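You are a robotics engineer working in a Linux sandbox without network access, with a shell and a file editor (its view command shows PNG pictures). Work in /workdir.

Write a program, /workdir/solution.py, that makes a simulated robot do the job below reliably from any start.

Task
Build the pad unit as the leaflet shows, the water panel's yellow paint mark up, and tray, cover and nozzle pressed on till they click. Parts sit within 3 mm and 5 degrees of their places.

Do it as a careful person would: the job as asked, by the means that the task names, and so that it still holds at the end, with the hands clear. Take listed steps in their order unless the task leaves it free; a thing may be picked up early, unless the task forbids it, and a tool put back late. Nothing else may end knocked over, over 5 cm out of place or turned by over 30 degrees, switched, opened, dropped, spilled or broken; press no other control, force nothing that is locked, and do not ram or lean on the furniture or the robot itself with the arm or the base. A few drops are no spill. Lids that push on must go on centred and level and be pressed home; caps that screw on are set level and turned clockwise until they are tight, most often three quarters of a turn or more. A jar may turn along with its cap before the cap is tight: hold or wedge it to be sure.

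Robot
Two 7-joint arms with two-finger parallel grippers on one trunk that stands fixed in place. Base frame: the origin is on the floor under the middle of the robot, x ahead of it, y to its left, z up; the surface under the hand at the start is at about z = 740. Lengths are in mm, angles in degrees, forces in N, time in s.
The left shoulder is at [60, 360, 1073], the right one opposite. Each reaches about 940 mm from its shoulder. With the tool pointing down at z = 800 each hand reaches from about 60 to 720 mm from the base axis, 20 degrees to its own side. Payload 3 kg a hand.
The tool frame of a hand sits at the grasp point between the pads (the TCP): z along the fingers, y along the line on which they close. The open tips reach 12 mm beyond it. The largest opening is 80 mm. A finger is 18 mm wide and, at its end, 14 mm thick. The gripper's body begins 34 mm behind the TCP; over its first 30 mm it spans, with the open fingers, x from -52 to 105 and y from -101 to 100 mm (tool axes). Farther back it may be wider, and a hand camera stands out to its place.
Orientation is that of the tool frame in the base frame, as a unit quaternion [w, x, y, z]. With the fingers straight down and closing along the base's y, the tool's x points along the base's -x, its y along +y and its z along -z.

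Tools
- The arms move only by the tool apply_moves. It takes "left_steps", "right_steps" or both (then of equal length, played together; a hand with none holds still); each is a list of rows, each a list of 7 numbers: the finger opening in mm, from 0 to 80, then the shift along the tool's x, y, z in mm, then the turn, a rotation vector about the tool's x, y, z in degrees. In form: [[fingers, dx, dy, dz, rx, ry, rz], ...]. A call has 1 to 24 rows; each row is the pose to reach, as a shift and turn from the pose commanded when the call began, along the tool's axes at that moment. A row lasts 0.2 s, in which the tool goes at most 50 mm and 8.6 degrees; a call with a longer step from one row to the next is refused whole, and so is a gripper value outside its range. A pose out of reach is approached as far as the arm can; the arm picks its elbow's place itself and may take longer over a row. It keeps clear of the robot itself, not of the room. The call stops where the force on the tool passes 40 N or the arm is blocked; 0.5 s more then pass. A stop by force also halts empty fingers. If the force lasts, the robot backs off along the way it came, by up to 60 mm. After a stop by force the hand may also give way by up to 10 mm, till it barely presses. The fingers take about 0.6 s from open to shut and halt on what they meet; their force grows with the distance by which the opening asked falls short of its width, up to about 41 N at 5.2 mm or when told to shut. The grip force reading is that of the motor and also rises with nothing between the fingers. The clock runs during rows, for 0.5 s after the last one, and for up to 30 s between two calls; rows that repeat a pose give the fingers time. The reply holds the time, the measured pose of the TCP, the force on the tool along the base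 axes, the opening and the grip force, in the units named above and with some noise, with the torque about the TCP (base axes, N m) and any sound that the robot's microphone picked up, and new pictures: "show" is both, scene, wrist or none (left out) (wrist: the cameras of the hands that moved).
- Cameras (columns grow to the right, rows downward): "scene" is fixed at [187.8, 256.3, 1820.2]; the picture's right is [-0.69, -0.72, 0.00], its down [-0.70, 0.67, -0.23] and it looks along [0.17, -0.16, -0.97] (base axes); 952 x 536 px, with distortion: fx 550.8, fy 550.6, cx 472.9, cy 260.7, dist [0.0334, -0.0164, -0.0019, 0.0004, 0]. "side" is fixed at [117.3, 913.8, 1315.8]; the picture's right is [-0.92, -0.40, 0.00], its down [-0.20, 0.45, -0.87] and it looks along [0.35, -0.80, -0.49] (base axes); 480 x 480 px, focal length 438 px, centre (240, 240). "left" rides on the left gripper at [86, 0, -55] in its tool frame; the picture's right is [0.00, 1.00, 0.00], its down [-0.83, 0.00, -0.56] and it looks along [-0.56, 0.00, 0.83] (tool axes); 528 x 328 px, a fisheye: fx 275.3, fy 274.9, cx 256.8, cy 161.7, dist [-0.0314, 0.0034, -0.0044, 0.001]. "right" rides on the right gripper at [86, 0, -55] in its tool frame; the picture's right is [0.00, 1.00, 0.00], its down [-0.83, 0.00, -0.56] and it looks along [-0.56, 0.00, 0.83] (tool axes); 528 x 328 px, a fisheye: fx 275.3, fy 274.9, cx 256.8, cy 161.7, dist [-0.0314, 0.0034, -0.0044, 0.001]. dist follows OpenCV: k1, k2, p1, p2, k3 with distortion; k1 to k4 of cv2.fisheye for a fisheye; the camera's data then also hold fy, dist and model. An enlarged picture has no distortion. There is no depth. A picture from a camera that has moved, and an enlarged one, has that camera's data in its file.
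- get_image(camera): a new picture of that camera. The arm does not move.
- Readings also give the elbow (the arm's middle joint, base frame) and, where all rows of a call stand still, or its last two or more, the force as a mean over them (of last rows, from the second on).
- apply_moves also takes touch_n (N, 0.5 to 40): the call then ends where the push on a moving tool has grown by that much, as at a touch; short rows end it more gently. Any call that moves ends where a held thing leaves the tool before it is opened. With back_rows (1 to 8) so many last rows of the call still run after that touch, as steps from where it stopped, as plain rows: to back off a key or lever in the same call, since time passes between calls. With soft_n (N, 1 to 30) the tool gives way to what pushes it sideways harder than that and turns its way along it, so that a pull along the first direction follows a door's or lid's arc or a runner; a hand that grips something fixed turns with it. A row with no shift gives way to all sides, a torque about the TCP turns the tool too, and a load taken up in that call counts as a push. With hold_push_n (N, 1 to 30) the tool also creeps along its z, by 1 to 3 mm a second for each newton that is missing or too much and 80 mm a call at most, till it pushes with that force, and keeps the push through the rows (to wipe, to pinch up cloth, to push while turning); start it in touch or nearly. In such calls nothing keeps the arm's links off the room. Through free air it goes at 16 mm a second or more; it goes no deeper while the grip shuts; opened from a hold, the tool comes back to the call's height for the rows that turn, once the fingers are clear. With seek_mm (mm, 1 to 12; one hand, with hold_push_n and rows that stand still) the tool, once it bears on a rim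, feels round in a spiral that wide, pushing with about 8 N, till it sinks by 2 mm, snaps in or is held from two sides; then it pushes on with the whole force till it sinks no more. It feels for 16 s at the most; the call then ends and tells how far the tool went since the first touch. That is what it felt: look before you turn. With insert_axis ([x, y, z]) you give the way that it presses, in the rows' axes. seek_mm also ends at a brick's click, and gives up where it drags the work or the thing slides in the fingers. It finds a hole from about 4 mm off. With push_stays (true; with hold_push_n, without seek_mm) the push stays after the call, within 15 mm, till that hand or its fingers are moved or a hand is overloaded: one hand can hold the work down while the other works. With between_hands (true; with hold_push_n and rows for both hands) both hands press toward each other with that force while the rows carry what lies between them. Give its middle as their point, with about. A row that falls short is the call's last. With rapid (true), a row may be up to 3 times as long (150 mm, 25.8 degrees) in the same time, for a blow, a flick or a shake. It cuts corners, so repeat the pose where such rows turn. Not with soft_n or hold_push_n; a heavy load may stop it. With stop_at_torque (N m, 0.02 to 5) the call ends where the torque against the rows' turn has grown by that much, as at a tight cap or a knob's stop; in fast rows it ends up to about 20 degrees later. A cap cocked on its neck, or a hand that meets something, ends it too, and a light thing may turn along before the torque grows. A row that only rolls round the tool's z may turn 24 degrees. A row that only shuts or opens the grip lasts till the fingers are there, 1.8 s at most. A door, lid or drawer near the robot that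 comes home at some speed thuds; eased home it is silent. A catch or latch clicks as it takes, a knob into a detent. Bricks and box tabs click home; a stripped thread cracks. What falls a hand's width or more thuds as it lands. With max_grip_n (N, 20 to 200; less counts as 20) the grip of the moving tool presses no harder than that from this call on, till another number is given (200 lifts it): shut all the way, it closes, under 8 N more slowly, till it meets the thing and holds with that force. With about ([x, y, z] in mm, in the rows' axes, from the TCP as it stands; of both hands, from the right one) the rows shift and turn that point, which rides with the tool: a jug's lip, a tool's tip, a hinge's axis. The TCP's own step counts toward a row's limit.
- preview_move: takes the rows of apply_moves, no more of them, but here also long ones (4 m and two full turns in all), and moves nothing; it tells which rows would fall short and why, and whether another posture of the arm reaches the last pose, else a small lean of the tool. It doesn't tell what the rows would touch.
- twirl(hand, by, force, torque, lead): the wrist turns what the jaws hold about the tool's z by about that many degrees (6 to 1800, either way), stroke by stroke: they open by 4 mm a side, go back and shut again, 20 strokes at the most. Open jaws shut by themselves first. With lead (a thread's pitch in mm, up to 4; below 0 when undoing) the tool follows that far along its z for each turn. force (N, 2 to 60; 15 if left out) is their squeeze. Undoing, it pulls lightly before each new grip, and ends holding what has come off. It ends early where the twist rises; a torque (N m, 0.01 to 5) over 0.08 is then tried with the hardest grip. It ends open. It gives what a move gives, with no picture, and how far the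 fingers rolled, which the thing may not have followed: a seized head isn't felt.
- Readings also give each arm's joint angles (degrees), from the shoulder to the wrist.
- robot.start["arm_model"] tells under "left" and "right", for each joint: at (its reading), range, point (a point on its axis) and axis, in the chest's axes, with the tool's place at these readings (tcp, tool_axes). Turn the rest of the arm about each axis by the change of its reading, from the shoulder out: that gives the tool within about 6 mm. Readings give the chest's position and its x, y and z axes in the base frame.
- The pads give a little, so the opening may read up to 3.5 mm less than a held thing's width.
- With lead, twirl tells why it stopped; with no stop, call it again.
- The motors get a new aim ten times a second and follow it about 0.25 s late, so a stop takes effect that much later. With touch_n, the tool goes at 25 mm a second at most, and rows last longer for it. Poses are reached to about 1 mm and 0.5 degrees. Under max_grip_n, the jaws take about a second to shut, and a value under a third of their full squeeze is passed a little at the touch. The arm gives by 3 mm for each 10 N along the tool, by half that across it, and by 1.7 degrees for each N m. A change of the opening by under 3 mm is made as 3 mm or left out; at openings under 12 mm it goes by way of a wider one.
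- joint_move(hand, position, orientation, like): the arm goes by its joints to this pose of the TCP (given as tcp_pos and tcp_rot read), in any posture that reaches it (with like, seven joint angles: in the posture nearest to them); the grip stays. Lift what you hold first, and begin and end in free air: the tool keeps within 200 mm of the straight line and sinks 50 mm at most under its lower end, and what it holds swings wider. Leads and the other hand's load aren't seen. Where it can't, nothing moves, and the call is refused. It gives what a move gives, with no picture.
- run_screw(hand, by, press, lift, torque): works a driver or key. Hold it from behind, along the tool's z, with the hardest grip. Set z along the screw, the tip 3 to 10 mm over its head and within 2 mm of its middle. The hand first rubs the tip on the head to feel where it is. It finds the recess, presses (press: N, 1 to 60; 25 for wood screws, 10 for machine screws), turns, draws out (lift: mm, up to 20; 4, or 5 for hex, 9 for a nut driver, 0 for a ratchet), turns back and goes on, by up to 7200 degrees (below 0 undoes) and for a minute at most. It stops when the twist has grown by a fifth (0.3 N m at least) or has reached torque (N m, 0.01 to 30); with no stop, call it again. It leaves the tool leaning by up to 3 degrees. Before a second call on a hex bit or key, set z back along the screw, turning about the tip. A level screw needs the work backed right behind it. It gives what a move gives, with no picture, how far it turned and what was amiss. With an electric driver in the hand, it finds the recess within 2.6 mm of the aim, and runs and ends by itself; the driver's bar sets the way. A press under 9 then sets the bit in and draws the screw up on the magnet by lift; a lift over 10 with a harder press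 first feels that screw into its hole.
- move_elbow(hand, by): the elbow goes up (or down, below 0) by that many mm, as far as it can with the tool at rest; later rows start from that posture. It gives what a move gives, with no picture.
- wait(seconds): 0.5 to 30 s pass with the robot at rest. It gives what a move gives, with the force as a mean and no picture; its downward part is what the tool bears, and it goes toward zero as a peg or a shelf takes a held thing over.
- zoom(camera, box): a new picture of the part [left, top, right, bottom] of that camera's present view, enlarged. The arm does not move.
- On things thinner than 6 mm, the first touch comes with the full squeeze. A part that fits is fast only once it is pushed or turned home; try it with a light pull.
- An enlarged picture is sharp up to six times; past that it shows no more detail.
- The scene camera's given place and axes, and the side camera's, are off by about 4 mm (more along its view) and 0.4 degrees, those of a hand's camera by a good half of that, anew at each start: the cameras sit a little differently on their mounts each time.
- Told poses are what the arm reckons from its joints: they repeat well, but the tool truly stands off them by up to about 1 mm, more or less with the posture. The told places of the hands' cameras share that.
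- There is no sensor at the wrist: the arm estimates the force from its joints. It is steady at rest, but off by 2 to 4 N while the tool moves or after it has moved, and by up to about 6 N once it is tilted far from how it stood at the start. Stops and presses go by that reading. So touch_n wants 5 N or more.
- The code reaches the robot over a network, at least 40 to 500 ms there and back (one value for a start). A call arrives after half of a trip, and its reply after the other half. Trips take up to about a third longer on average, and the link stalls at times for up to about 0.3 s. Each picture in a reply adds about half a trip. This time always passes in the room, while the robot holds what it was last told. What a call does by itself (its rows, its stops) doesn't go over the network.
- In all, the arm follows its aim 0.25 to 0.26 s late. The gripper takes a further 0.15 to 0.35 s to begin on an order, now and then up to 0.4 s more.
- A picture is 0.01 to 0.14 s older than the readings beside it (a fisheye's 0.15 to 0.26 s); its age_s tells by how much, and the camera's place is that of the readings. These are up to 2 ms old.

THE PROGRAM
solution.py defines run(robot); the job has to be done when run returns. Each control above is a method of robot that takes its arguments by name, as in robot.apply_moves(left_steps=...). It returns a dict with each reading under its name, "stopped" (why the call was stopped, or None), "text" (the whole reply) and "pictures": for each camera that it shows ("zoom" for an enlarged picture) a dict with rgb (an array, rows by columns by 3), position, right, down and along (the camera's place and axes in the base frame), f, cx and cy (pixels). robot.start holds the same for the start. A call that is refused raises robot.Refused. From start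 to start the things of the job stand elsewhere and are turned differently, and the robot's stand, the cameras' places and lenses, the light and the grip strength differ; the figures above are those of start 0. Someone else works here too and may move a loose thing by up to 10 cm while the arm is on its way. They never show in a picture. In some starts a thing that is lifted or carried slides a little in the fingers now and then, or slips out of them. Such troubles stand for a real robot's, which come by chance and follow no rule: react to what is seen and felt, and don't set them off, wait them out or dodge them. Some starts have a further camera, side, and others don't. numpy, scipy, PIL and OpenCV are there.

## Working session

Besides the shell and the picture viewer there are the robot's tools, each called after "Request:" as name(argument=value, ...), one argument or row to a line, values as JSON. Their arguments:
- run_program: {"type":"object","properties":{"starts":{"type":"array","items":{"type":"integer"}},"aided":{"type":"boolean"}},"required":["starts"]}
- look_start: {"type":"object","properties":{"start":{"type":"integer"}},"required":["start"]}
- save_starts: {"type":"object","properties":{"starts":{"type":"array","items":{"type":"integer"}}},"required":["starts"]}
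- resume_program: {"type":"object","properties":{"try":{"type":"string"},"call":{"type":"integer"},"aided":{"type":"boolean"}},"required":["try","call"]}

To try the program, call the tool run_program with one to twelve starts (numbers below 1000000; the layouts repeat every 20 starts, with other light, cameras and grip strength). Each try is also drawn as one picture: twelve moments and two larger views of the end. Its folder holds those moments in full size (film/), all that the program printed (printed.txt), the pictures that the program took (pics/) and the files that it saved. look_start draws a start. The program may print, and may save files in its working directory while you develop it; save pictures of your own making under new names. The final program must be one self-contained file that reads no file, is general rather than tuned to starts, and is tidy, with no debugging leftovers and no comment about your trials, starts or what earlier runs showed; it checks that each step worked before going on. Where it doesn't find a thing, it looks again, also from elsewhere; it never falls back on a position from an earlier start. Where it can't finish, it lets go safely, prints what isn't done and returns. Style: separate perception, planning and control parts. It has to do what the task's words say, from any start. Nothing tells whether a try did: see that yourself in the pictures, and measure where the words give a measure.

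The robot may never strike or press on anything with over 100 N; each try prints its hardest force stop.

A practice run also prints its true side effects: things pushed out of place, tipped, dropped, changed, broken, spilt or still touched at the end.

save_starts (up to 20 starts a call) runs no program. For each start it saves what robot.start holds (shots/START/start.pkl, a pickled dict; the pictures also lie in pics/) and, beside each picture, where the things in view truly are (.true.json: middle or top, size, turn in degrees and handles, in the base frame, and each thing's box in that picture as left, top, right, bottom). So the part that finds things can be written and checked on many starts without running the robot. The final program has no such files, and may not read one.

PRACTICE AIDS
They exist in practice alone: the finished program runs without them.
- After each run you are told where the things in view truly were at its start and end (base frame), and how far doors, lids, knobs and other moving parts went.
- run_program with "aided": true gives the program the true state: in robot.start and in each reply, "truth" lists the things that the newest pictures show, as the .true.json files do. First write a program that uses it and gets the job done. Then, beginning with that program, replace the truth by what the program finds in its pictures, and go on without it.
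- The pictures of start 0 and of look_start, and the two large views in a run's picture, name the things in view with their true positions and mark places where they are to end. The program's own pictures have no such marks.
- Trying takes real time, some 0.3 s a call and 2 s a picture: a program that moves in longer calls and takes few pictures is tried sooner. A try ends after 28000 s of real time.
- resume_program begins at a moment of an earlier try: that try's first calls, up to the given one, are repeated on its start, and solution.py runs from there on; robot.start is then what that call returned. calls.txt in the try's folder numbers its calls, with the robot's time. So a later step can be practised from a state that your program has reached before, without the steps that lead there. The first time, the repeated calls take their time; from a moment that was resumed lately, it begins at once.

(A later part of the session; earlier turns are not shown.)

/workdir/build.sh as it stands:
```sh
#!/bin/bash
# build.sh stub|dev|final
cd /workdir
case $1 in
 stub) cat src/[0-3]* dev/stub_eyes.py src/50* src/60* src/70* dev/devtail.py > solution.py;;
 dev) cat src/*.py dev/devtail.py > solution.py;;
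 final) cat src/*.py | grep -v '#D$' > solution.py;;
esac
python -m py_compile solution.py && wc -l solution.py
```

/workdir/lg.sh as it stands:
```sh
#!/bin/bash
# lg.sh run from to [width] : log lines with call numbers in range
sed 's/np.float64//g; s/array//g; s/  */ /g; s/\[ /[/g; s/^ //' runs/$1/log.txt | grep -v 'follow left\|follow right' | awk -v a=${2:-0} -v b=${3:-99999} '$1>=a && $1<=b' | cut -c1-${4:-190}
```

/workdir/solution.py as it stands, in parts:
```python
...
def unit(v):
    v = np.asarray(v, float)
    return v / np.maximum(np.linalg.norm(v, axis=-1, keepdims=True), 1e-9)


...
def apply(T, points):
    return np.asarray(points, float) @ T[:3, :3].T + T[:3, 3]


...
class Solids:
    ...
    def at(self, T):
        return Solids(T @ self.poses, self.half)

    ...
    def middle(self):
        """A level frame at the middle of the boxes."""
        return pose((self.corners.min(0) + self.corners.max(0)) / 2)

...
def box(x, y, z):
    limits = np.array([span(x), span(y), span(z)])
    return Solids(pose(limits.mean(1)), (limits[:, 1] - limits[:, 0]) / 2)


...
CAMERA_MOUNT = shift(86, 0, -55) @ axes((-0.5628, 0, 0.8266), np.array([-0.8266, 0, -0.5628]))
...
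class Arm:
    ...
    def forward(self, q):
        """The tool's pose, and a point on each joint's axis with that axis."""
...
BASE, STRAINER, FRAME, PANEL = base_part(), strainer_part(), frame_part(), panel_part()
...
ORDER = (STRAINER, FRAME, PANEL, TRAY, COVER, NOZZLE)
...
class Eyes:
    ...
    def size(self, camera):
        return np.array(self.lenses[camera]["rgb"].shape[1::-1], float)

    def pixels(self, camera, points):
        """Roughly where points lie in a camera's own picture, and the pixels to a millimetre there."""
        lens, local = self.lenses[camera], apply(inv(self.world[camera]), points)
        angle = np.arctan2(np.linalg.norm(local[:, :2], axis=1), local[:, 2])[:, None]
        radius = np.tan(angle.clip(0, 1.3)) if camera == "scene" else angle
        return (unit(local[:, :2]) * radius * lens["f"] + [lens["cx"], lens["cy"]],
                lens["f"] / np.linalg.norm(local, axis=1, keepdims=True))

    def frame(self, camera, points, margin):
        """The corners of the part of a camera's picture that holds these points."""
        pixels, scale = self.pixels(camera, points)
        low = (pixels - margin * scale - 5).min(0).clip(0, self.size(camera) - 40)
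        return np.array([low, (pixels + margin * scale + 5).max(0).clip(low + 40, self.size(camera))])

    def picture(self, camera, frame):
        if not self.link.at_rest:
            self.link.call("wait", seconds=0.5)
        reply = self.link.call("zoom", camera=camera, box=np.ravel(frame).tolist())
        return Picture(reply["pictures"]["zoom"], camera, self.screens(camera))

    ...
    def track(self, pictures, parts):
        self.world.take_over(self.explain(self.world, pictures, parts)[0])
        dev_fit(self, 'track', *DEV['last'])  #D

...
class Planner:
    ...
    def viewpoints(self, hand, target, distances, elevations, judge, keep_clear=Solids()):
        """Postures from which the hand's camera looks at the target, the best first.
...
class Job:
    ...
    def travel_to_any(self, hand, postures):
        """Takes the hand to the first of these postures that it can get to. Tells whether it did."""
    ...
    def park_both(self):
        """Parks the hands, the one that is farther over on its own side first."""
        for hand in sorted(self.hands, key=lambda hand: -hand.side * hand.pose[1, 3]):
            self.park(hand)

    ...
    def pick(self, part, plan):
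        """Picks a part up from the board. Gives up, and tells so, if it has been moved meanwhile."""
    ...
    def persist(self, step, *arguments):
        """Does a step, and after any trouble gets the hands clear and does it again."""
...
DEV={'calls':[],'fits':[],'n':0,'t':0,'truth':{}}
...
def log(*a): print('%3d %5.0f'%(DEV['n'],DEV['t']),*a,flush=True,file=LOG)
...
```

View /workdir/v/m.png

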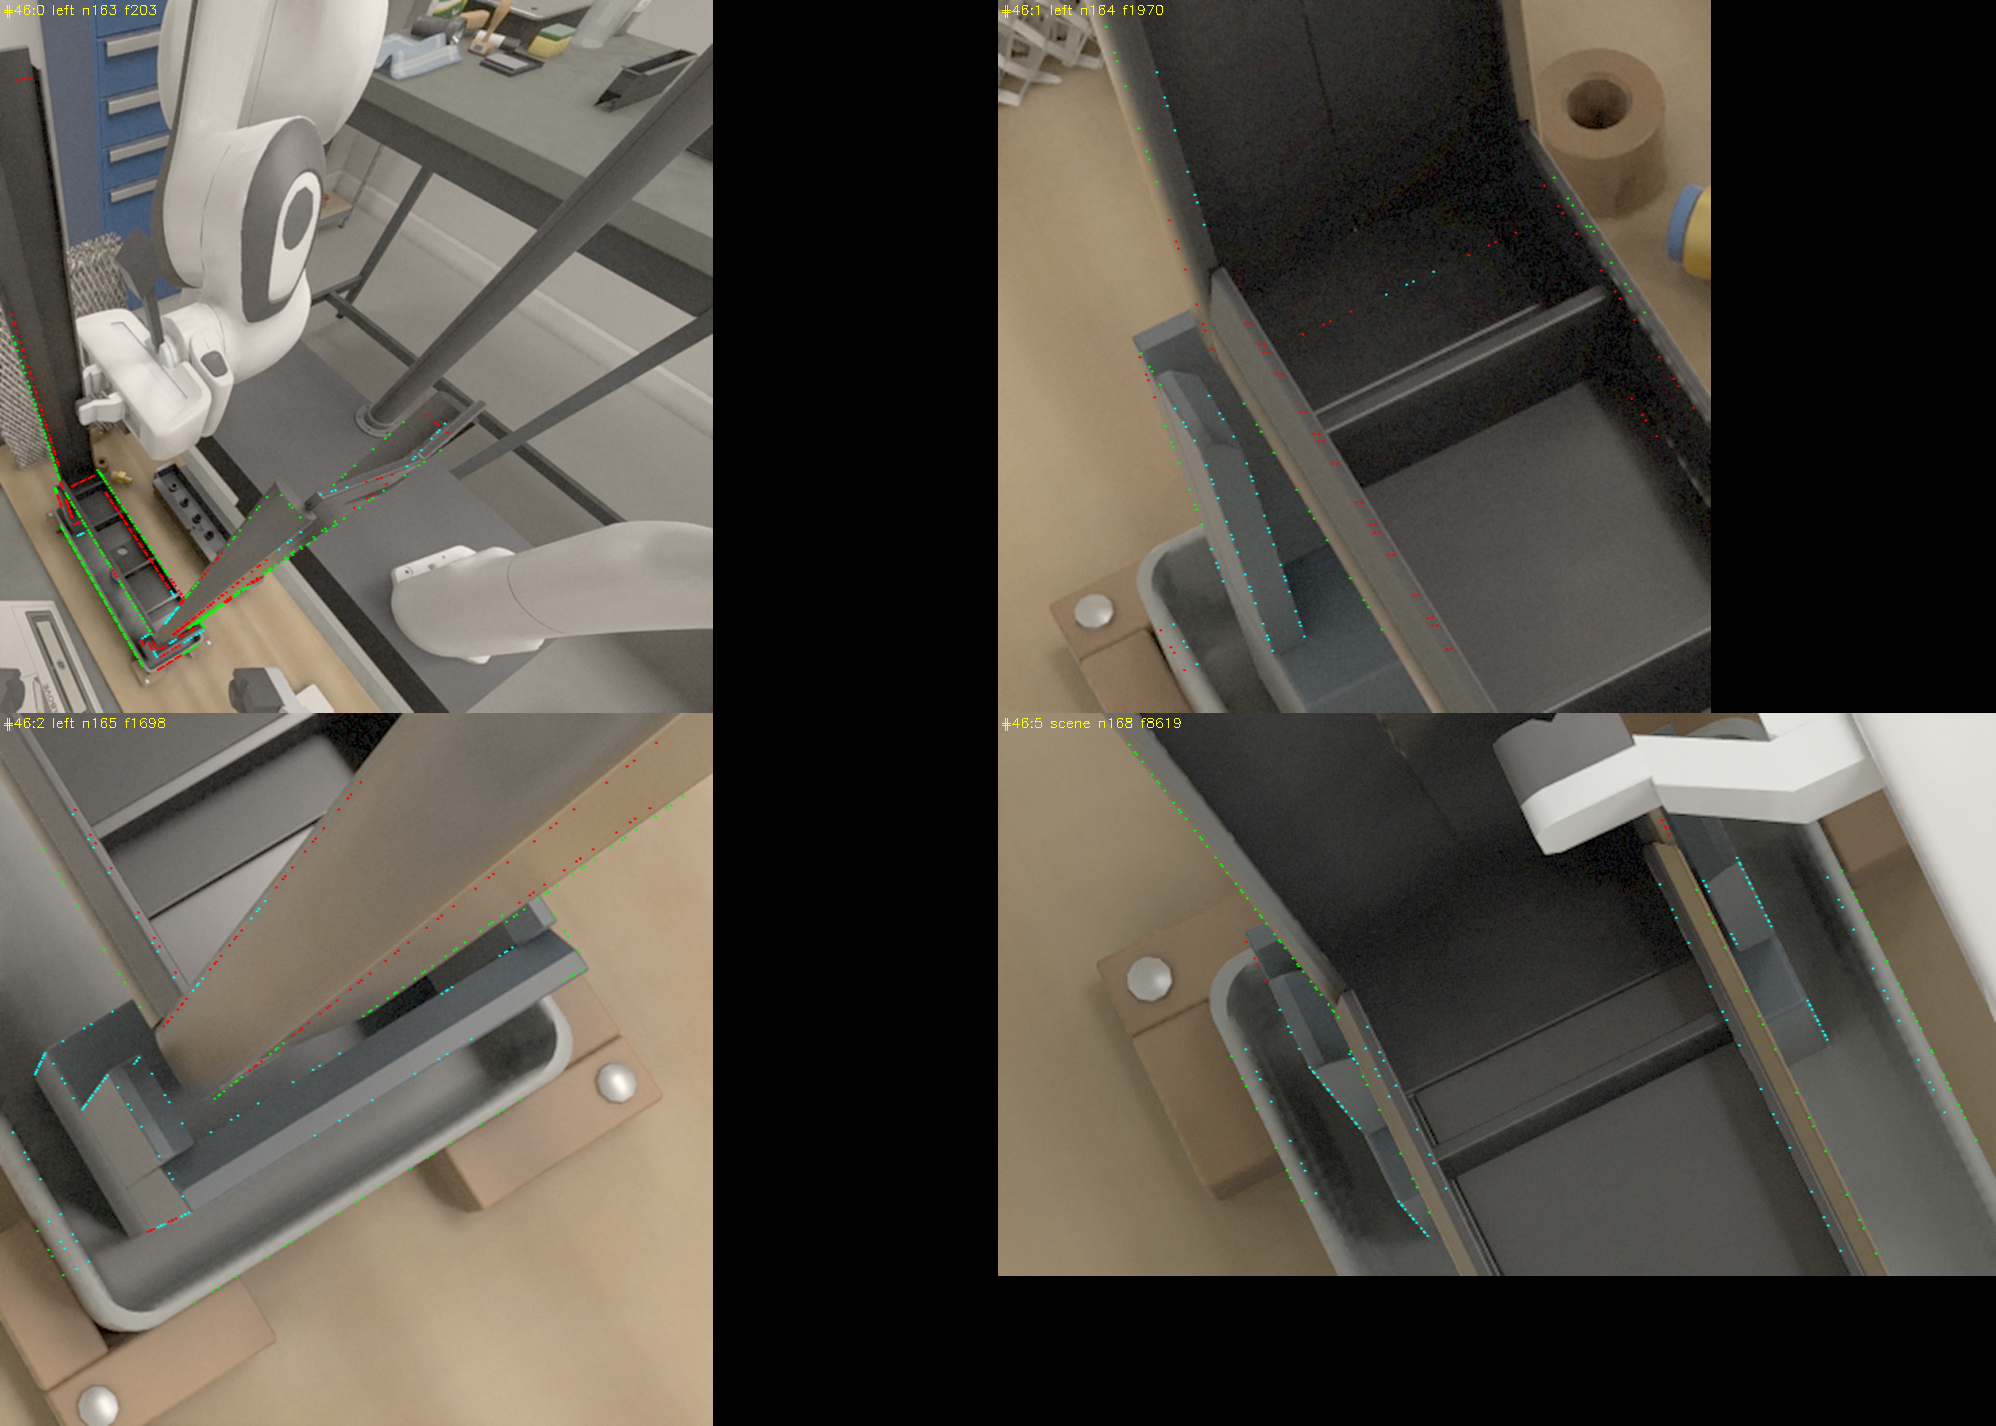

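```bash
cd /workdir && cat > dev/tour.py <<'EOF'

def tour(job):
    W=job.world
    for hand in job.hands:
        job.park_both()
        for zc,dist,els in ((300,(170,230),(0,20,45,70)),(70,(230,300),(12,30,50))):
            target=apply(W[BASE],(0,hand.side*50,zc))
            qs=job.planner.viewpoints(hand,target,dist,els,lambda v:0)
            if not len(qs): continue
            eyes=(hand.arm.forward(qs)[0]@CAMERA_MOUNT)[:,:3,3]; ways=unit(eyes-target); pick=[0]
            while len(pick)<min(6,len(qs)): pick.append(int((ways@ways[pick].T).max(1).argmin()))
            pick.sort(key=lambda i:np.arctan2(ways[i,1]*hand.side,-ways[i,0]))
            for i in pick:
                try:
                    if not job.travel_to_any(hand,qs[i:i+1]): continue
                except Trouble as t: log('T',t); continue
                F=W[FRAME]
                regs=[box(60,170,(-50,60)).at(F)]+[box(36,(e*105,e*150),z).at(F) for e in(-1,1) for z in((255,295),(-10,60))]+[box(36,(-70,70),(-25,25)).at(F)]
                pics=[]
                for r in regs:
                    px=job.eyes.pixels(hand.name,r.middle[None,:3,3])[0][0]
                    if (px>5).all() and (px<job.eyes.size(hand.name)-5).all(): pics.append(job.eyes.picture(hand.name,job.eyes.frame(hand.name,r.corners,2)))
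                if pics: job.eyes.track(pics,[BASE]); DEV['fits'][-1]['tag']='tour'
def _jobrun(self):
    self.persist(self.get_ready)
    for part in ORDER[:2]: self.persist(self.mount,part)
    tour(self)
Job.run=_jobrun
EOF
./build.sh dev; cat dev/tour.py >> solution.py; python -m py_compile solution.py
```

```text
2134 solution.py
```

Request:
run_program(
  starts=[20],
  aided=true,
)

```text
start 20: the program ran to its end; ended at 511 s after 469 calls; force stops 0; side effects: none; picture: runs/023_start20/film.png
truly, at the start (base frame, mm): drain strainer middle [353.0, -117.0, 764.0], turned -45.0 degrees; short pad frame middle [429.0, 407.0, 780.0], turned -90.0 degrees; small water panel middle [430.0, -230.0, 878.0], turned -30.0 degrees; black water tray middle [323.0, 119.0, 777.0], turned 72.0 degrees; splash cover middle [455.0, 407.0, 765.0], turned 0.0 degrees; feed nozzle middle [475.0, -163.0, 762.0], turned -156.0 degrees; pad leaflet middle [794.0, 247.0, 873.0], turned -97.0 degrees; drain base middle [490.0, 85.0, 804.0], turned -90.0 degrees; blue work t-shirt middle [658.0, -408.0, 788.0], its own corners (two of the hem, then the upper outer ends) [[649.0, -315.0, 749.0], [677.0, -418.0, 746.0], [528.0, -327.0, 756.0], [717.0, -339.0, 745.0]], the middle of its top edge [626.0, -517.0, 749.0], 12% lying open; pad kit board middle [430.0, 130.0, 761.0], turned -90.0 degrees; white laundry tote middle [635.0, -416.0, 777.0], turned -180.0 degrees
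truly, at the end (base frame, mm): drain strainer middle [490.0, 86.0, 770.0], turned -15.0 degrees; short pad frame middle [490.0, 85.0, 933.0], turned -90.0 degrees; small water panel middle [430.0, -230.0, 878.0], turned -25.0 degrees; black water tray middle [323.0, 119.0, 777.0], turned 72.0 degrees; splash cover middle [455.0, 407.0, 765.0], turned 0.0 degrees; feed nozzle middle [475.0, -163.0, 762.0], turned -156.0 degrees; drain base middle [490.0, 85.0, 804.0], turned -90.0 degrees; pad kit board middle [430.0, 130.0, 761.0], turned -90.0 degrees
Trouble: the strainer slipped out of the fingers.
Trouble: the frame stuck 43 mm above its seat.
Trouble: the frame met something as it went in.
Trouble: the frame stuck 43 mm above its seat.
```

```bash
cd /workdir; ./lg.sh 023_start20 0 260 210 | grep -v "\] s \|ends\|identify\|distinction" | sed -n '/plan strainer/,$p' | cut -c1-200 | head -90
```

```text
24 9 plan strainer ('left', '5.6', ([0., 0., 24., 90., 156., 0.]), 54, ([58., 21., 0., 126., -0., 34., -3.]), ([488., 87., 758.]))
29 32 #19 follow[0.81, 0.81, 0.82] l strainer 0.81/7 d1.7/0.1 T-B[0.9 -1.2 -0. ] y-45.0 t0
29 32 moved by 1.7
34 39 #20 follow[0.81, 0.82, 0.83] l strainer 0.81/8 d0.3/0.1 T-B[0.9 -0.9 -0.2] y-45.0 t0
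34 39 moved by 0.3
36 43 grip left strainer 35.8 35.6 [-1.5 0.2 0.7]
38 46 TEXT ['stopped in row 7 (left hand): the held thing left the tool; the commanded pose is now the measured one']
38 46 TROUBLE the strainer slipped out of the fingers
51 59 plan strainer ('left', '5.6', ([0., 0., 24., 90., 156., 0.]), 54, ([58., 21., 0., 125., -0., 33., -2.]), ([488., 85., 758.]))
56 72 #27 follow[0.82, 0.82, 0.84] l strainer 0.82/7 d0.6/1.0 T-B[1.3 -1.1 -0.3] y-46.0 t0
56 72 moved by 0.6
61 80 #28 follow[0.82, 0.82, 0.83] l strainer 0.82/8 d0.3/0.4 T-B[1.1 -1. -0.5] y-46.0 t0
61 80 moved by 0.3
63 84 grip left strainer 35.8 36.3 [-1.2 1.1 -0.7]
67 89 #29 follow[0.76, 0.76, 0.76] l strainer 0.76/4 d0.3/0.2 T-B[0.7 -0.5 -1. ] y-46.0 t0
71 93 #30 follow[0.73, 0.79, 0.8] l strainer 0.79/4 d2.3/0.7 T-B[0.7 0.4 0.1] y-15.0 t0; base 0.72/13 d0.5/0.0 T-B[1.1 0. -0.6] y-90.0 t0
71 93 views right 0 []
73 93 #31 follow[0.79, 0.79, 0.79] lr strainer 0.79/8 d0.7/0.3 T-B[0.2 0. -0.2] y-15.0 t0; base 0.74/20 d0.9/0.1 T-B[0.2 -0.3 -0.6] y-90.0 t0
73 93 > strainer off [-0.9 0.1 41.6 -0.8 -0.5 0. ] doubt [0.29 0.33 0.27] ('slid', ([0.7, 0. , 1.7, -0.1, -1.2, -0. ]))
77 98 #32 follow[0.84, 0.84, 0.84] lr strainer 0.84/6 d0.3/0.2 T-B[0.1 -0.4 -0.7] y-15.0 t1; base 0.67/20 d0.1/0.0 T-B[0.3 -0.4 -0.7] y-90.0 t0
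77 98 > strainer off [0.1 -0.1 14.1 0.1 0.2 0. ] doubt [0.31 0.38 0.29] ('slid', ([0.8, -0. , 1.7, -0.2, -1.1, -0. ]))
78 102 down True [0.3 -0.3 0.1] False [1.5 1.1 -0.1]
81 103 #33 follow[0.59, 0.7, 0.59] lr strainer 0.70/4 d2.2/2.1 T-B[0. 0.3 1.4] y-15.0 t1; base 0.67/18 d0.5/0.1 T-B[0.8 -0.4 -0.7] y-90.0 t0
81 103 > strainer off [0.9 -1.1 -2. 2. 1.2 -0. ] doubt [0.9 0.56 0.73] ('slid', ([-1. , 0. , 3.9, -0.3, 1. , -0.1]))
86 108 #34 follow[0.75, 0.78, 0.8] lr strainer 0.80/8 d2.9/1.7 T-B[1.7 0.3 -0. ] y-15.0 t0; base 0.72/25 d0.6/0.0 T-B[1.4 -0.2 -0.6] y-90.0 t0
86 108 > FINAL True False strainer off [-0.1 0.7 -0.6 0.6 0.4 0.7] doubt [0.35 0.38 0.35]
96 118 plan frame ('right', '6.0', ([-23., -128., 112., 127., 0., 127.]), 40.3, ([62., 43., 0., 82., 0., 55., -118.]), ([489., 85., 799.]))
101 128 #40 follow[0.74, 0.71, 0.71] r frame 0.74/18 d0.8/0.1 T-B[0.3 1.2 -1.3] y-90.0 t90
101 128 moved by 0.9
106 136 #41 follow[0.44, 0.65, 0.64] r frame 0.65/7 d4.5/0.3 T-B[4.7 1.6 -1.3] y-90.0 t90
106 136 moved by 5.3
107 139 plan frame ('right', '6.6', ([-23., -128., 112., 127., 0., 127.]), 40.3, ([62., 43., 0., 83., -0., 54., -118.]), ([489., 85., 799.]))
111 143 #42 follow[0.7, 0.67, 0.71] r frame 0.70/18 d2.9/0.2 T-B[1.8 1.1 -1.3] y-90.0 t90
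111 143 moved by 3.5
116 151 #43 follow[0.7, 0.7, 0.73] r frame 0.70/7 d0.6/0.3 T-B[2.2 1.4 -1.3] y-90.0 t90
116 151 moved by 1.5
118 155 grip right frame 12.0 35.6 [0.8 -0.7 1.2]
122 160 #44 follow[0.9, 0.9, 0.89] r frame 0.90/7 d1.9/0.6 T-B[3.1 2. -0.2] y-90.0 t90
128 169 #45 follow[0.9, 0.9, 0.91] r frame 0.90/7 d1.6/0.6 T-B[-0.5 0.9 3.3] y-90.0 t1; base 0.00/ d0.0/0.0 T-B[1.3 -0.3 -0.6] y-90.0 t0
128 169 views left 24 [([81, 140, 347], 9.2, 10.6), ([124, 104, 347], 10.4, 12.1), ([256, 0, 285], 11.5, 13.0)]
138 175 #46 follow[0.68, 0.66, 0.65] lllrsss frame 0.68/76 d2.3/0.9 T-B[1.1 1.7 5.8] y-90.0 t1; base 0.66/58 d0.7/0.0 T-B[0.7 -0.8 -0.6] y-90.0 t0
138 175 > frame off [-1.1 -1.4 91.1 -0.5 -0.6 0.5] doubt [0.17 0.19 0.59] ('slid', ([-1.7, 0.3, -0.3, 0.8, -0.1, -0.3]))
147 181 #47 follow[0.55, 0.55, 0.56] lllrsss frame 0.55/80 d0.5/0.1 T-B[1.1 1.6 5.8] y-90.0 t0; base 0.66/56 d0.2/0.0 T-B[0.9 -0.9 -0.6] y-90.0 t0
147 181 > frame off [-0.2 -0.3 64.1 -0. -0.1 -0.1] doubt [0.16 0.21 0.53] ('slid', ([-1.6, 0.3, -0.2, 0.9, -0.1, -0.4]))
158 199 #48 follow[0.5, 0.53, 0.54] lllrsss frame 0.50/80 d1.2/0.3 T-B[0.8 1.2 5.4] y-90.0 t1; base 0.77/60 d0.5/0.0 T-B[0.6 -0.4 -0.6] y-90.0 t0
158 199 > frame off [-0.4 1.1 45.5 0.6 -0.4 0.3] doubt [0.14 0.27 0.47] ('slid', ([-1.6, 0.4, -0.4, 1. , 0.1, -0.2]))
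159 203 down True [0.1 -0.8 42.6] False [-3.1 -2.5 1.2]
159 203 TROUBLE the frame stuck 43 mm above its seat
162 207 #49 follow[0.89, 0.9, 0.9] r frame 0.89/7 d0.7/0.4 T-B[0.9 0.9 5.6] y-90.0 t0; base 0.00/ d0.0/0.0 T-B[0.6 -0.4 -0.6] y-90.0 t0
162 207 views left 23 [([81, 140, 347], 9.0, 10.3), ([124, 104, 347], 10.1, 11.7), ([-52, 296, 42], 10.0, 12.1)]
171 211 #50 follow[0.6, 0.62, 0.59] lllrsss frame 0.60/76 d0.9/0.3 T-B[0.7 1.4 6.3] y-90.0 t0; base 0.72/55 d0.3/0.1 T-B[0.4 -0.6 -0.6] y-90.0 t0
171 211 > frame off [-1.2 -1.2 92.7 -0.2 0.3 0.3] doubt [0.16 0.2 0.52] ('slid', ([-2.3, 0.4, 0.1, 1.2, -0. , -0.2]))
180 217 #51 follow[0.6, 0.59, 0.6] lllrsss frame 0.60/81 d0.6/0.2 T-B[0.9 1.6 5.2] y-90.0 t0; base 0.66/58 d0.1/0.0 T-B[0.4 -0.8 -0.5] y-90.0 t0
180 217 > frame off [-0.8 -0.5 63.7 -0.1 0.1 0.2] doubt [0.14 0.17 0.48] ('slid', ([-2.2, 0.3, 0.1, 1.3, -0.1, -0. ]))
182 228 TROUBLE the frame met something as it went in
187 235 #52 follow[0.89, 0.9, 0.9] r frame 0.89/7 d0.8/0.3 T-B[0.7 2. 4.7] y-90.0 t0; base 0.00/ d0.0/0.0 T-B[0.4 -0.8 -0.5] y-90.0 t0
187 235 views left 23 [([81, 140, 347], 9.0, 10.3), ([124, 104, 347], 10.0, 11.7), ([-52, 296, 42], 9.8, 11.9)]
196 238 #53 follow[0.67, 0.67, 0.68] lllrsss frame 0.67/75 d0.7/0.4 T-B[0.9 2. 5. ] y-90.0 t0; base 0.72/55 d0.3/0.0 T-B[0.2 -1. -0.6] y-90.0 t0
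196 238 > frame off [-0.9 -1.4 93. -0.3 0. 0.1] doubt [0.16 0.18 0.53] ('slid', ([-2.8, 0.3, 0.2, 1.4, -0.1, -0.2]))
205 244 #54 follow[0.61, 0.61, 0.54] lllrsss frame 0.61/80 d1.0/0.1 T-B[0.9 1.6 5.4] y-90.0 t0; base 0.74/57 d0.6/0.1 T-B[0.7 -0.8 -0.6] y-90.0 t0
205 244 > frame off [-0.5 -0.4 64.5 -0.1 0.2 0.1] doubt [0.14 0.17 0.46] ('slid', ([-2.4, 0.3, -0.1, 1.5, -0.2, -0.1]))
216 262 #55 follow[0.48, 0.52, 0.54] lllrsss frame 0.52/83 d2.0/0.9 T-B[0.9 0.9 4.8] y-90.0 t1; base 0.78/59 d0.7/0.1 T-B[0. -0.8 -0.5] y-90.0 t0
216 262 > frame off [0.2 -1.6 46.2 -0.5 0. -0.2] doubt [0.14 0.24 0.56] ('slid', ([0.7, 0.6, 0.2, 1.4, -0.3, -1. ]))
217 267 aim reset right apply_moves [0.1 3.4 0.4 -0.2 0.4 0.9]
217 267 down True [1.5 -1.7 43. ] False [-3. 0.2 -0.5]
217 267 TROUBLE the frame stuck 43 mm above its seat
220 271 #56 follow[0.78, 0.87, 0.88] r frame 0.87/7 d2.9/1.1 T-B[0. 1.9 4.2] y-90.0 t2; base 0.00/ d0.0/0.0 T-B[0. -0.8 -0.5] y-90.0 t0
220 271 views left 26 [([81, 140, 347], 9.6, 10.9), ([124, 104, 347], 10.6, 12.2), ([256, 0, 285], 11.6, 13.1)]
229 274 #57 follow[0.64, 0.64, 0.71] lllrsss frame 0.71/79 d3.1/0.8 T-B[0.7 0.2 4. ] y-90.0 t2; base 0.76/56 d0.6/0.0 T-B[0.6 -0.5 -0.5] y-90.0 t0
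229 274 > frame off [1.7 3.5 96. 2.1 -0.3 -0.1] doubt [0.15 0.19 0.45] ('slid', ([-2.5, -0.4, -0.6, 1.5, -0.4, 0.3]))
238 280 #58 follow[0.65, 0.65, 0.64] lllrsss frame 0.65/81 d0.9/0.1 T-B[1.3 -0.5 3.7] y-90.0 t1; base 0.73/57 d0.4/0.1 T-B[0.8 -0.3 -0.5] y-90.0 t0
238 280 > frame off [-0.1 1.6 64.3 0.1 0.3 0. ] doubt [0.14 0.17 0.42] ('slid', ([-2.4, -0.4, -0.7, 1.6, -0.3, 0.3]))
249 298 #59 follow[0.72, 0.73, 0.74] lllrsss frame 0.72/82 d1.1/0.4 T-B[0.9 -1. 4.1] y-90.0 t1; base 0.78/61 d0.3/0.0 T-B[0.6 -0.1 -0.5] y-90.0 t0
249 298 > frame off [-0.7 0.4 42.9 -0.3 0.6 -0.1] doubt [0.13 0.16 0.4 ] ('slid', ([-2.6, -0.3, -0.4, 1.3, -0.5, 0.1]))
251 307 down False [0.1 0.5 -5.5] False [-3. 0. 3.4]
257 308 #60 follow[0.73, 0.72, 0.72] lllrs frame 0.73/66 d1.4/0.1 T-B[0.5 -1.2 6.7] y-90.0 t0; base 0.53/64 d0.9/0.0 T-B[0.1 -0.4 -0.5] y-90.0 t0
257 308 > frame off [0.6 1.4 -6.7 0.2 0. -0.1] doubt [0.17 0.18 0.45] ('slid', ([-3.7, -0.2, 0.2, 1.3, -0.4, 0.1]))
```

```bash
cd /workdir && ls && wc -l src/*.py dev/*.py && cat build.sh && df -h . | tail -1
```

```text
__pycache__
build.sh
dev
last.sh
lg.sh
log.txt
pics
runs
shots
solution.py
src
start0
tl.sh
v
    32 src/00_head.py
   158 src/10_geometry.py
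   106 src/25_robot.py
    68 src/28_outline.py
    97 src/29_shapes.py
   161 src/30_kit.py
   159 src/38_world.py
   230 src/42_fit.py
   105 src/44_search.py
   219 src/46_eyes.py
   248 src/50_planning.py
   183 src/60_control.py
   328 src/70_job.py
    40 dev/devtail.py
    16 dev/e1.py
    21 dev/e2.py
    17 dev/e3.py
    33 dev/e4.py
    12 dev/e5.py
    23 dev/e6.py
     6 dev/ed.py
    37 dev/f1.py
    45 dev/fake.py
    16 dev/k1.py
    42 dev/kin.py
    27 dev/m1.py
    19 dev/m2.py
    14 dev/mont.py
     9 dev/p1.py
    27 dev/p2.py
    30 dev/p3.py
    36 dev/p4.py
    66 dev/pl.py
    11 dev/rect.py
    24 dev/rp.py
    12 dev/sf.py
    11 dev/sheet.py
    47 dev/stub_eyes.py
    18 dev/t_dbg.py
    23 dev/t_links.py
    13 dev/t_null.py
    17 dev/t_plan.py
    15 dev/t_tight.py
    52 dev/tomo.py
    28 dev/tour.py
    67 dev/xlib.py
  2968 total
#!/bin/bash
# build.sh stub|dev|final
cd /workdir
case $1 in
 stub) cat src/[0-3]* dev/stub_eyes.py src/50* src/60* src/70* dev/devtail.py > solution.py;;
 dev) cat src/*.py dev/devtail.py > solution.py;;
 final) cat src/*.py | grep -v '#D$' > solution.py;;
esac
python -m py_compile solution.py && wc -l solution.py
/dev/vda        252G  3.3G   78G   5% /
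```

```bash
cd /workdir && cat src/00_head.py src/10_geometry.py src/25_robot.py src/28_outline.py
```

```text
"""Builds the pad unit in the leaflet's order: strainer, frame, water panel, tray, cover, nozzle.

The file holds, in this order: geometry, the models of the kit and the robot, perception,
planning, control, and the steps of the job.
"""

import heapq
import itertools
from dataclasses import dataclass, field, replace

import cv2
import numpy as np
from scipy import ndimage
from scipy.spatial.transform import Rotation


class Trouble(Exception):
    """Something did not go as it should; the step is begun afresh."""


class Slip(Trouble):
    """A part has slipped out of the fingers."""

    def __init__(self, part):
        super().__init__(f"the {part.name} slipped out of the fingers")
        self.part = part


class Refusal(Trouble):
    """A move cannot be made, and nothing has been touched."""


# ==================================================================================================
# Geometry. Poses are 4 x 4 matrices, lengths are in mm and angles in degrees.
# ==================================================================================================

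X, Y, Z = np.eye(3)


def unit(v):
    v = np.asarray(v, float)
    return v / np.maximum(np.linalg.norm(v, axis=-1, keepdims=True), 1e-9)


def pose(position=(0, 0, 0), rotation=np.eye(3)):
    T = np.eye(4)
    T[:3, :3], T[:3, 3] = rotation, position
    return T


def shift(x=0.0, y=0.0, z=0.0):
    return pose((x, y, z))


def turn(axis, angle):
    return pose(rotation=Rotation.from_rotvec(unit(axis) * np.radians(angle)).as_matrix())


def axes(z, y):
    """The turn that has this z axis, and its y axis as near to y as can be."""
    z = unit(z)
    y = unit(y - z * np.dot(y, z))
    return pose(rotation=np.column_stack([np.cross(y, z), y, z]))


def inv(T):
    return pose(-T[:3, :3].T @ T[:3, 3], T[:3, :3].T)


def apply(T, points):
    return np.asarray(points, float) @ T[:3, :3].T + T[:3, 3]


def twist(T):
    """The shift and the rotation vector of a pose, as six numbers."""
    return np.r_[T[:3, 3], Rotation.from_matrix(T[:3, :3]).as_rotvec(degrees=True)]


def from_twist(v):
    return pose(v[:3], Rotation.from_rotvec(v[3:], degrees=True).as_matrix())


def apart(A, B):
    """The distance and the angle between two poses."""
    v = twist(inv(A) @ B)
    return np.linalg.norm(v[:3]), np.linalg.norm(v[3:])


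def between(A, B, fraction):
    return A @ from_twist(twist(inv(A) @ B) * fraction)


def angle_between(a, b):
    return np.degrees(np.arccos(np.clip(unit(a) @ unit(b), -1, 1)))


def direction(heading, elevation=0.0):
    h, e = np.radians([heading, elevation])
    return np.array([np.cos(h) * np.cos(e), np.sin(h) * np.cos(e), np.sin(e)])


def span(limits):
    """A pair of limits; a single number stands for minus and plus that."""
    return np.array(sorted(limits) if np.ndim(limits) else (-limits, limits), float)


class Solids:
    """A set of boxes, each given by the pose of its middle and half its three lengths."""

    def __init__(self, poses=(), half=()):
        self.poses = np.reshape(poses, (-1, 4, 4))
        self.half = np.reshape(half, (-1, 3))

    def __add__(self, other):
        return Solids(np.r_[self.poses, other.poses], np.r_[self.half, other.half])

    def at(self, T):
        return Solids(T @ self.poses, self.half)

    def mirrored(self, *normals):
        """These boxes together with their mirror images."""
        solids = self
        for normal in normals:
            flip = pose(rotation=np.eye(3) - 2 * np.outer(normal, normal))
            solids = solids + Solids(flip @ solids.poses @ flip, solids.half)
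        return solids

    def grown(self, by):
        return Solids(self.poses, self.half + by)

    @property
    def corners(self):
        signs = np.array(list(itertools.product((-1, 1), repeat=3)))
        return np.concatenate([apply(T, signs * half) for T, half in zip(self.poses, self.half)])

    @property
    def middle(self):
        """A level frame at the middle of the boxes."""
        return pose((self.corners.min(0) + self.corners.max(0)) / 2)

    def _local(self, points):
        """The points' coordinates in each box's axes, by axis, box and point."""
        ways = self.poses[:, :3, :3].transpose(2, 0, 1)
        return ways @ points.T - (ways * self.poses[:, :3, 3]).sum(2, keepdims=True)

    def distances(self, points):
        """How far each point (columns) lies outside each box (rows)."""
        out = np.abs(self._local(points)) - self.half.T[..., None]
        return np.sqrt((np.maximum(out, 0) ** 2).sum(0)) + np.minimum(out.max(0), 0)

    def clearance(self, moving, poses, enough):
        """The gap to the moving boxes at each of their poses, by separating axes, up to `enough`."""
        if len(poses) > 200:
            return np.concatenate([self.clearance(moving, poses[i:i + 200], enough) for i in range(0, len(poses), 200)])
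        placed = (np.asarray(poses)[:, None] @ moving.poses).reshape(-1, 4, 4)
        half = np.tile(moving.half, (len(poses), 1))
        a, b = np.nonzero(self.distances(placed[:, :3, 3]) - np.linalg.norm(half, axis=1) < enough)
        own, other = self.poses[a, :3, :3].swapaxes(1, 2), placed[b, :3, :3].swapaxes(1, 2)
        offset = placed[b, :3, 3] - self.poses[a, :3, 3]
        crossed = np.cross(own[:, :, None], other[:, None]).reshape(-1, 9, 3) + 1e-7 * own[:, :1]
        ways = unit(np.concatenate([own, other, crossed, offset[:, None]], 1))
        gaps = (np.abs(ways @ offset[..., None])
                - np.abs(ways @ own.swapaxes(1, 2)) @ self.half[a, :, None]
                - np.abs(ways @ other.swapaxes(1, 2)) @ half[b, :, None]).max((1, 2))
        least = np.full(len(poses), float(enough))
        np.minimum.at(least, b // len(moving.half), gaps)
        return least

    def hide(self, eye, points, skin=0.7):
        """Which of these points lie behind or inside a box, seen from the eye."""
        start = self._local(eye[None])
        way = self._local(points) - start
        way[np.abs(way) < 1e-9] = 1e-9
        half = np.maximum(self.half - skin, 0.1).T[..., None]
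        a, b = (-half - start) / way, (half - start) / way
        enter, leave = np.minimum(a, b).max(0), np.maximum(a, b).min(0)
        return ((enter < leave) & (enter > 0) & (enter < 1)).any(0)


def box(x, y, z):
    limits = np.array([span(x), span(y), span(z)])
    return Solids(pose(limits.mean(1)), (limits[:, 1] - limits[:, 0]) / 2)


def cylinder(radius, z):
    """An upright cylinder, as four boxes that make up an octagon."""
    bar = box(0.96 * radius, 0.4 * radius, z)
    return sum((bar.at(turn(Z, angle)) for angle in (45, 90, 135)), bar)


# ==================================================================================================
# The model of the robot
# ==================================================================================================

DOWN = axes(-Z, Y)
CAMERA_MOUNT = shift(86, 0, -55) @ axes((-0.5628, 0, 0.8266), np.array([-0.8266, 0, -0.5628]))
FINGER_TIP = 12.0
GRIPPER_BODY = (box(22, 102, (-150, -34)) + box(33, 40, (-108, -70)) + cylinder(46, (-150, -108))
                + box((-53, -30), 17, (-80, -43))
                + box((75, 110), 13, (-81, -46)) + box((30, 80), 6, (-112, -66)))
ROBOT_STAND = (box((-250, 200), 520, (0, 745)) + box((-250, -80), 80, (0, 2000))
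               + box((-90, 150), (260, 460), (740, 1130)).mirrored(Y))


def gripper_solids(opening):
    finger = box(9, (0, 14), (-8, FINGER_TIP)) + box(10, (3, 20), (-21, -8)) + box(11, (6, 26), (-34, -21))
    return GRIPPER_BODY + finger.at(shift(y=opening / 2)).mirrored(Y)


def closing_solids(opening):
    """The gripper, with the room that its fingers sweep as they close."""
    return gripper_solids(opening) + box(9, opening / 2, (-8, FINGER_TIP))


class Arm:
    """The kinematics of one arm. Each method works on many postures at once."""

    EASY = np.array([0, 0, 0, 115, 0, 70, 0.0])
    RADII = np.array([70, 70, 70, 85, 60, 60, 50, 40, 42, 54, 54, 50, 48, 48, 48.0])

    def __init__(self, start, name):
        model = start["arm_model"][name]
        chest = pose(start["chest position"], np.array(start["chest axes"]).T)
        self.at = np.array(model["at"])
        self.low, self.high = np.array(model["range"]).T
        self.points = apply(chest, model["point"])
        self.axes = unit(model["axis"]) @ chest[:3, :3].T
        self.tool = chest @ pose(model["tcp"]) @ axes(model["tool_axes"][2], np.array(model["tool_axes"][1]))
        self.cross = np.cross(np.eye(3)[None], self.axes[:, None])
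        self.middle = np.r_[self.EASY[:6], (self.low[6] + self.high[6]) / 2]

    def forward(self, q):
        """The tool's pose, and a point on each joint's axis with that axis."""
        angle = np.radians(q - self.at)[..., None, None]
        turns = np.eye(3) + np.sin(angle) * self.cross + (1 - np.cos(angle)) * (self.cross @ self.cross)
        links = np.tile(np.eye(4), (len(q), 7, 1, 1))
        links[..., :3, :3] = turns
        links[..., :3, 3] = self.points - (turns @ self.points[..., None])[..., 0]
        for joint in range(1, 7):
            links[:, joint] = links[:, joint - 1] @ links[:, joint]
        points = (links[..., :3, :3] @ self.points[..., None])[..., 0] + links[..., :3, 3]
        return links[:, 6] @ self.tool, points, (links[..., :3, :3] @ self.axes[..., None])[..., 0]

    def margin(self, q):
        """How far the joints are from their limits; a stretched elbow counts as one."""
        return np.minimum(np.minimum(q - self.low, self.high - q).min(1), q[:, 3] - 35)

    def strain(self, q):
        """How contorted the postures are."""
        return (((q - self.middle) / [150, 90, 70, 120, 110, 70, 170]) ** 2).sum(1)

    def solve(self, targets, seeds, rounds=12, easy=False):
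        """Postures that reach the targets, and their margins (-90 where there is none).

        They are the nearest to the seeds, as the robot finds them on a straight move, or, if
        `easy`, those with the elbow on top."""
        q = np.array(np.broadcast_to(seeds, (len(targets), 7)), float)
        for left in range(rounds, -1, -1):
            tool, points, ways = self.forward(q)
            turns = targets[:, :3, :3] @ tool[:, :3, :3].swapaxes(1, 2)
            error = np.c_[(targets - tool)[:, :3, 3] / 300, Rotation.from_matrix(turns).as_rotvec()]
            if not left:
                break
            J = np.concatenate([np.cross(ways, tool[:, None, :3, 3] - points) / 300, ways], 2).swapaxes(1, 2)
            inverse = np.linalg.solve(J @ J.swapaxes(1, 2) + 5e-4 * np.eye(6), J).swapaxes(1, 2)
            pull = np.zeros_like(q)
            if easy and left > 6:
                pull[:, 2] = -0.7 * np.radians(q[:, 2])
            step = np.degrees(pull + (inverse @ (error[..., None] - J @ pull[..., None]))[..., 0])
            q += step * np.minimum(1, 20 / np.abs(step).max(1, keepdims=True).clip(1e-9))
            if easy:
                q[:, 6] = (q[:, 6] - self.middle[6] + 180) % 360 - 180 + self.middle[6]
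            q[:, :6] = q[:, :6].clip(self.low[:6], self.high[:6])
        return q, np.where(np.linalg.norm(error, axis=1) < 0.003, self.margin(q), -90.0)

    def swivelled(self, q, angle):
        """The postures with the elbow swung round the line from the shoulder to the wrist."""
        points, sense = self.forward(q)[1], np.sign(self.axes[0, 2])
        swing = Rotation.from_rotvec(unit(points[:, 4] - points[:, 1]) * angle, degrees=True)
        shoulder = Rotation.from_euler("ZYZ", q[:, :3] * [sense, 1, sense], degrees=True)
        one = (swing * shoulder).as_euler("ZYZ", degrees=True) * [sense, 1, sense]
        other = (one * [1, -1, 1] + [360, 180, 360]) % 360 - 180
        return np.c_[np.where(np.abs(one[:, 2:]) < 90, one, other), q[:, 3:]]

    def balls(self, q):
        """The middles of the balls, of sizes RADII, that cover the arm's links."""
        tool, points, ways = self.forward(q)
        shoulder, elbow, wrist = points[:, 1], points[:, 3], points[:, 4]
        along = ways[:, 4] * np.sign((ways[:, 4] * (wrist - elbow)).sum(1, keepdims=True))
        upper = [shoulder + (points[:, 2] - shoulder) * share for share in (0, 0.35, 0.7)]
        lower = [wrist - along * back - ways[:, 5] * aside
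                 for back, aside in ((330, 0), (260, 0), (200, 40), (140, 70), (70, 80), (0, 70), (0, 15), (0, -15))]
        head = [tool[:, :3, 3] - tool[:, :3, 2] * back for back in (155, 200, 245)]
        return np.stack(upper + [elbow] + lower + head, 1)


# ==================================================================================================
# Outlines: the edges by which a thing is known in a picture, cut into short pieces
# ==================================================================================================

PIECE_POINTS = 12
ALONG_PIECE = np.linspace(0.05, 0.95, PIECE_POINTS)


def straight(a, b, longest=18.0):
    """A straight edge, as an array by piece, point and coordinate."""
    a, b = np.array(a, float), np.array(b, float)
    count = int(np.ceil(np.linalg.norm(b - a) / longest))
    return a + (b - a) * ((np.arange(count)[:, None] + ALONG_PIECE) / count)[..., None]


def chain(*corners):
    return [straight(a, b) for a, b in zip(corners, corners[1:])]


def circle(radius, z, y=0.0, count=10):
    angle = 2 * np.pi * (np.arange(count)[:, None] + ALONG_PIECE) / count
    return np.stack([radius * np.cos(angle), y + radius * np.sin(angle), z + 0 * angle], 2)


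def mirrored(edges, *normals):
    for normal in normals:
        edges = edges + [edge * (1 - 2 * normal) for edge in edges]
    return edges


def bar(section, along):
    """A rounded, convex bar, given by points round one end and the way to the other end."""
    return np.array([section, np.add(section, along)], float)


def barrel(radius, low, high, top_radius=None):
    return np.array([circle(r, z, count=4).reshape(-1, 3) for r, z in ((radius, low), (top_radius or radius, high))])


def colour(light=9, warm=9, green=9, rough=9):
    """Limits of how much lighter, warmer and greener than the board's wood a thing is, and how patterned."""
    return np.array([span(limits) for limits in (light, warm, green, rough)])


@dataclass
class Outline:
    body: Solids          # what blocks the view
    edges: list
    bars: list = ()       # rounded stretches, whose edges depend on the view
    colour: np.ndarray = None
    tone: int = 0         # whether it is darker (-1) or lighter (1) than what is usually behind it
    ragged: bool = False  # known by its pattern, not by sharp edges
    token: tuple = ()     # lines across what tells its ends apart, and the tint that changes along them
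    reversible: bool = False      # the same end for end, but for that token

    def pieces(self, eye):
        """All pieces as seen from a point in the thing's own axes, and the edge that each is on."""
        edges = list(self.edges)
        for first, last in self.bars:
            along = unit((last - first).mean(0))
            across = unit(np.cross(along, first.mean(0) - eye))
            depth = (first - eye) @ np.cross(across, along)
            bearing = (first - eye) @ across / depth.clip(1e-3)
            for n in (bearing.argmin(), bearing.argmax()) if depth.min() > 0 else ():
                edges.append(straight(first[n], last[n], np.clip(np.linalg.norm(last[n] - first[n]) / 3, 6, 18)))
        return np.concatenate(edges), np.repeat(np.arange(len(edges)), [len(edge) for edge in edges])
```

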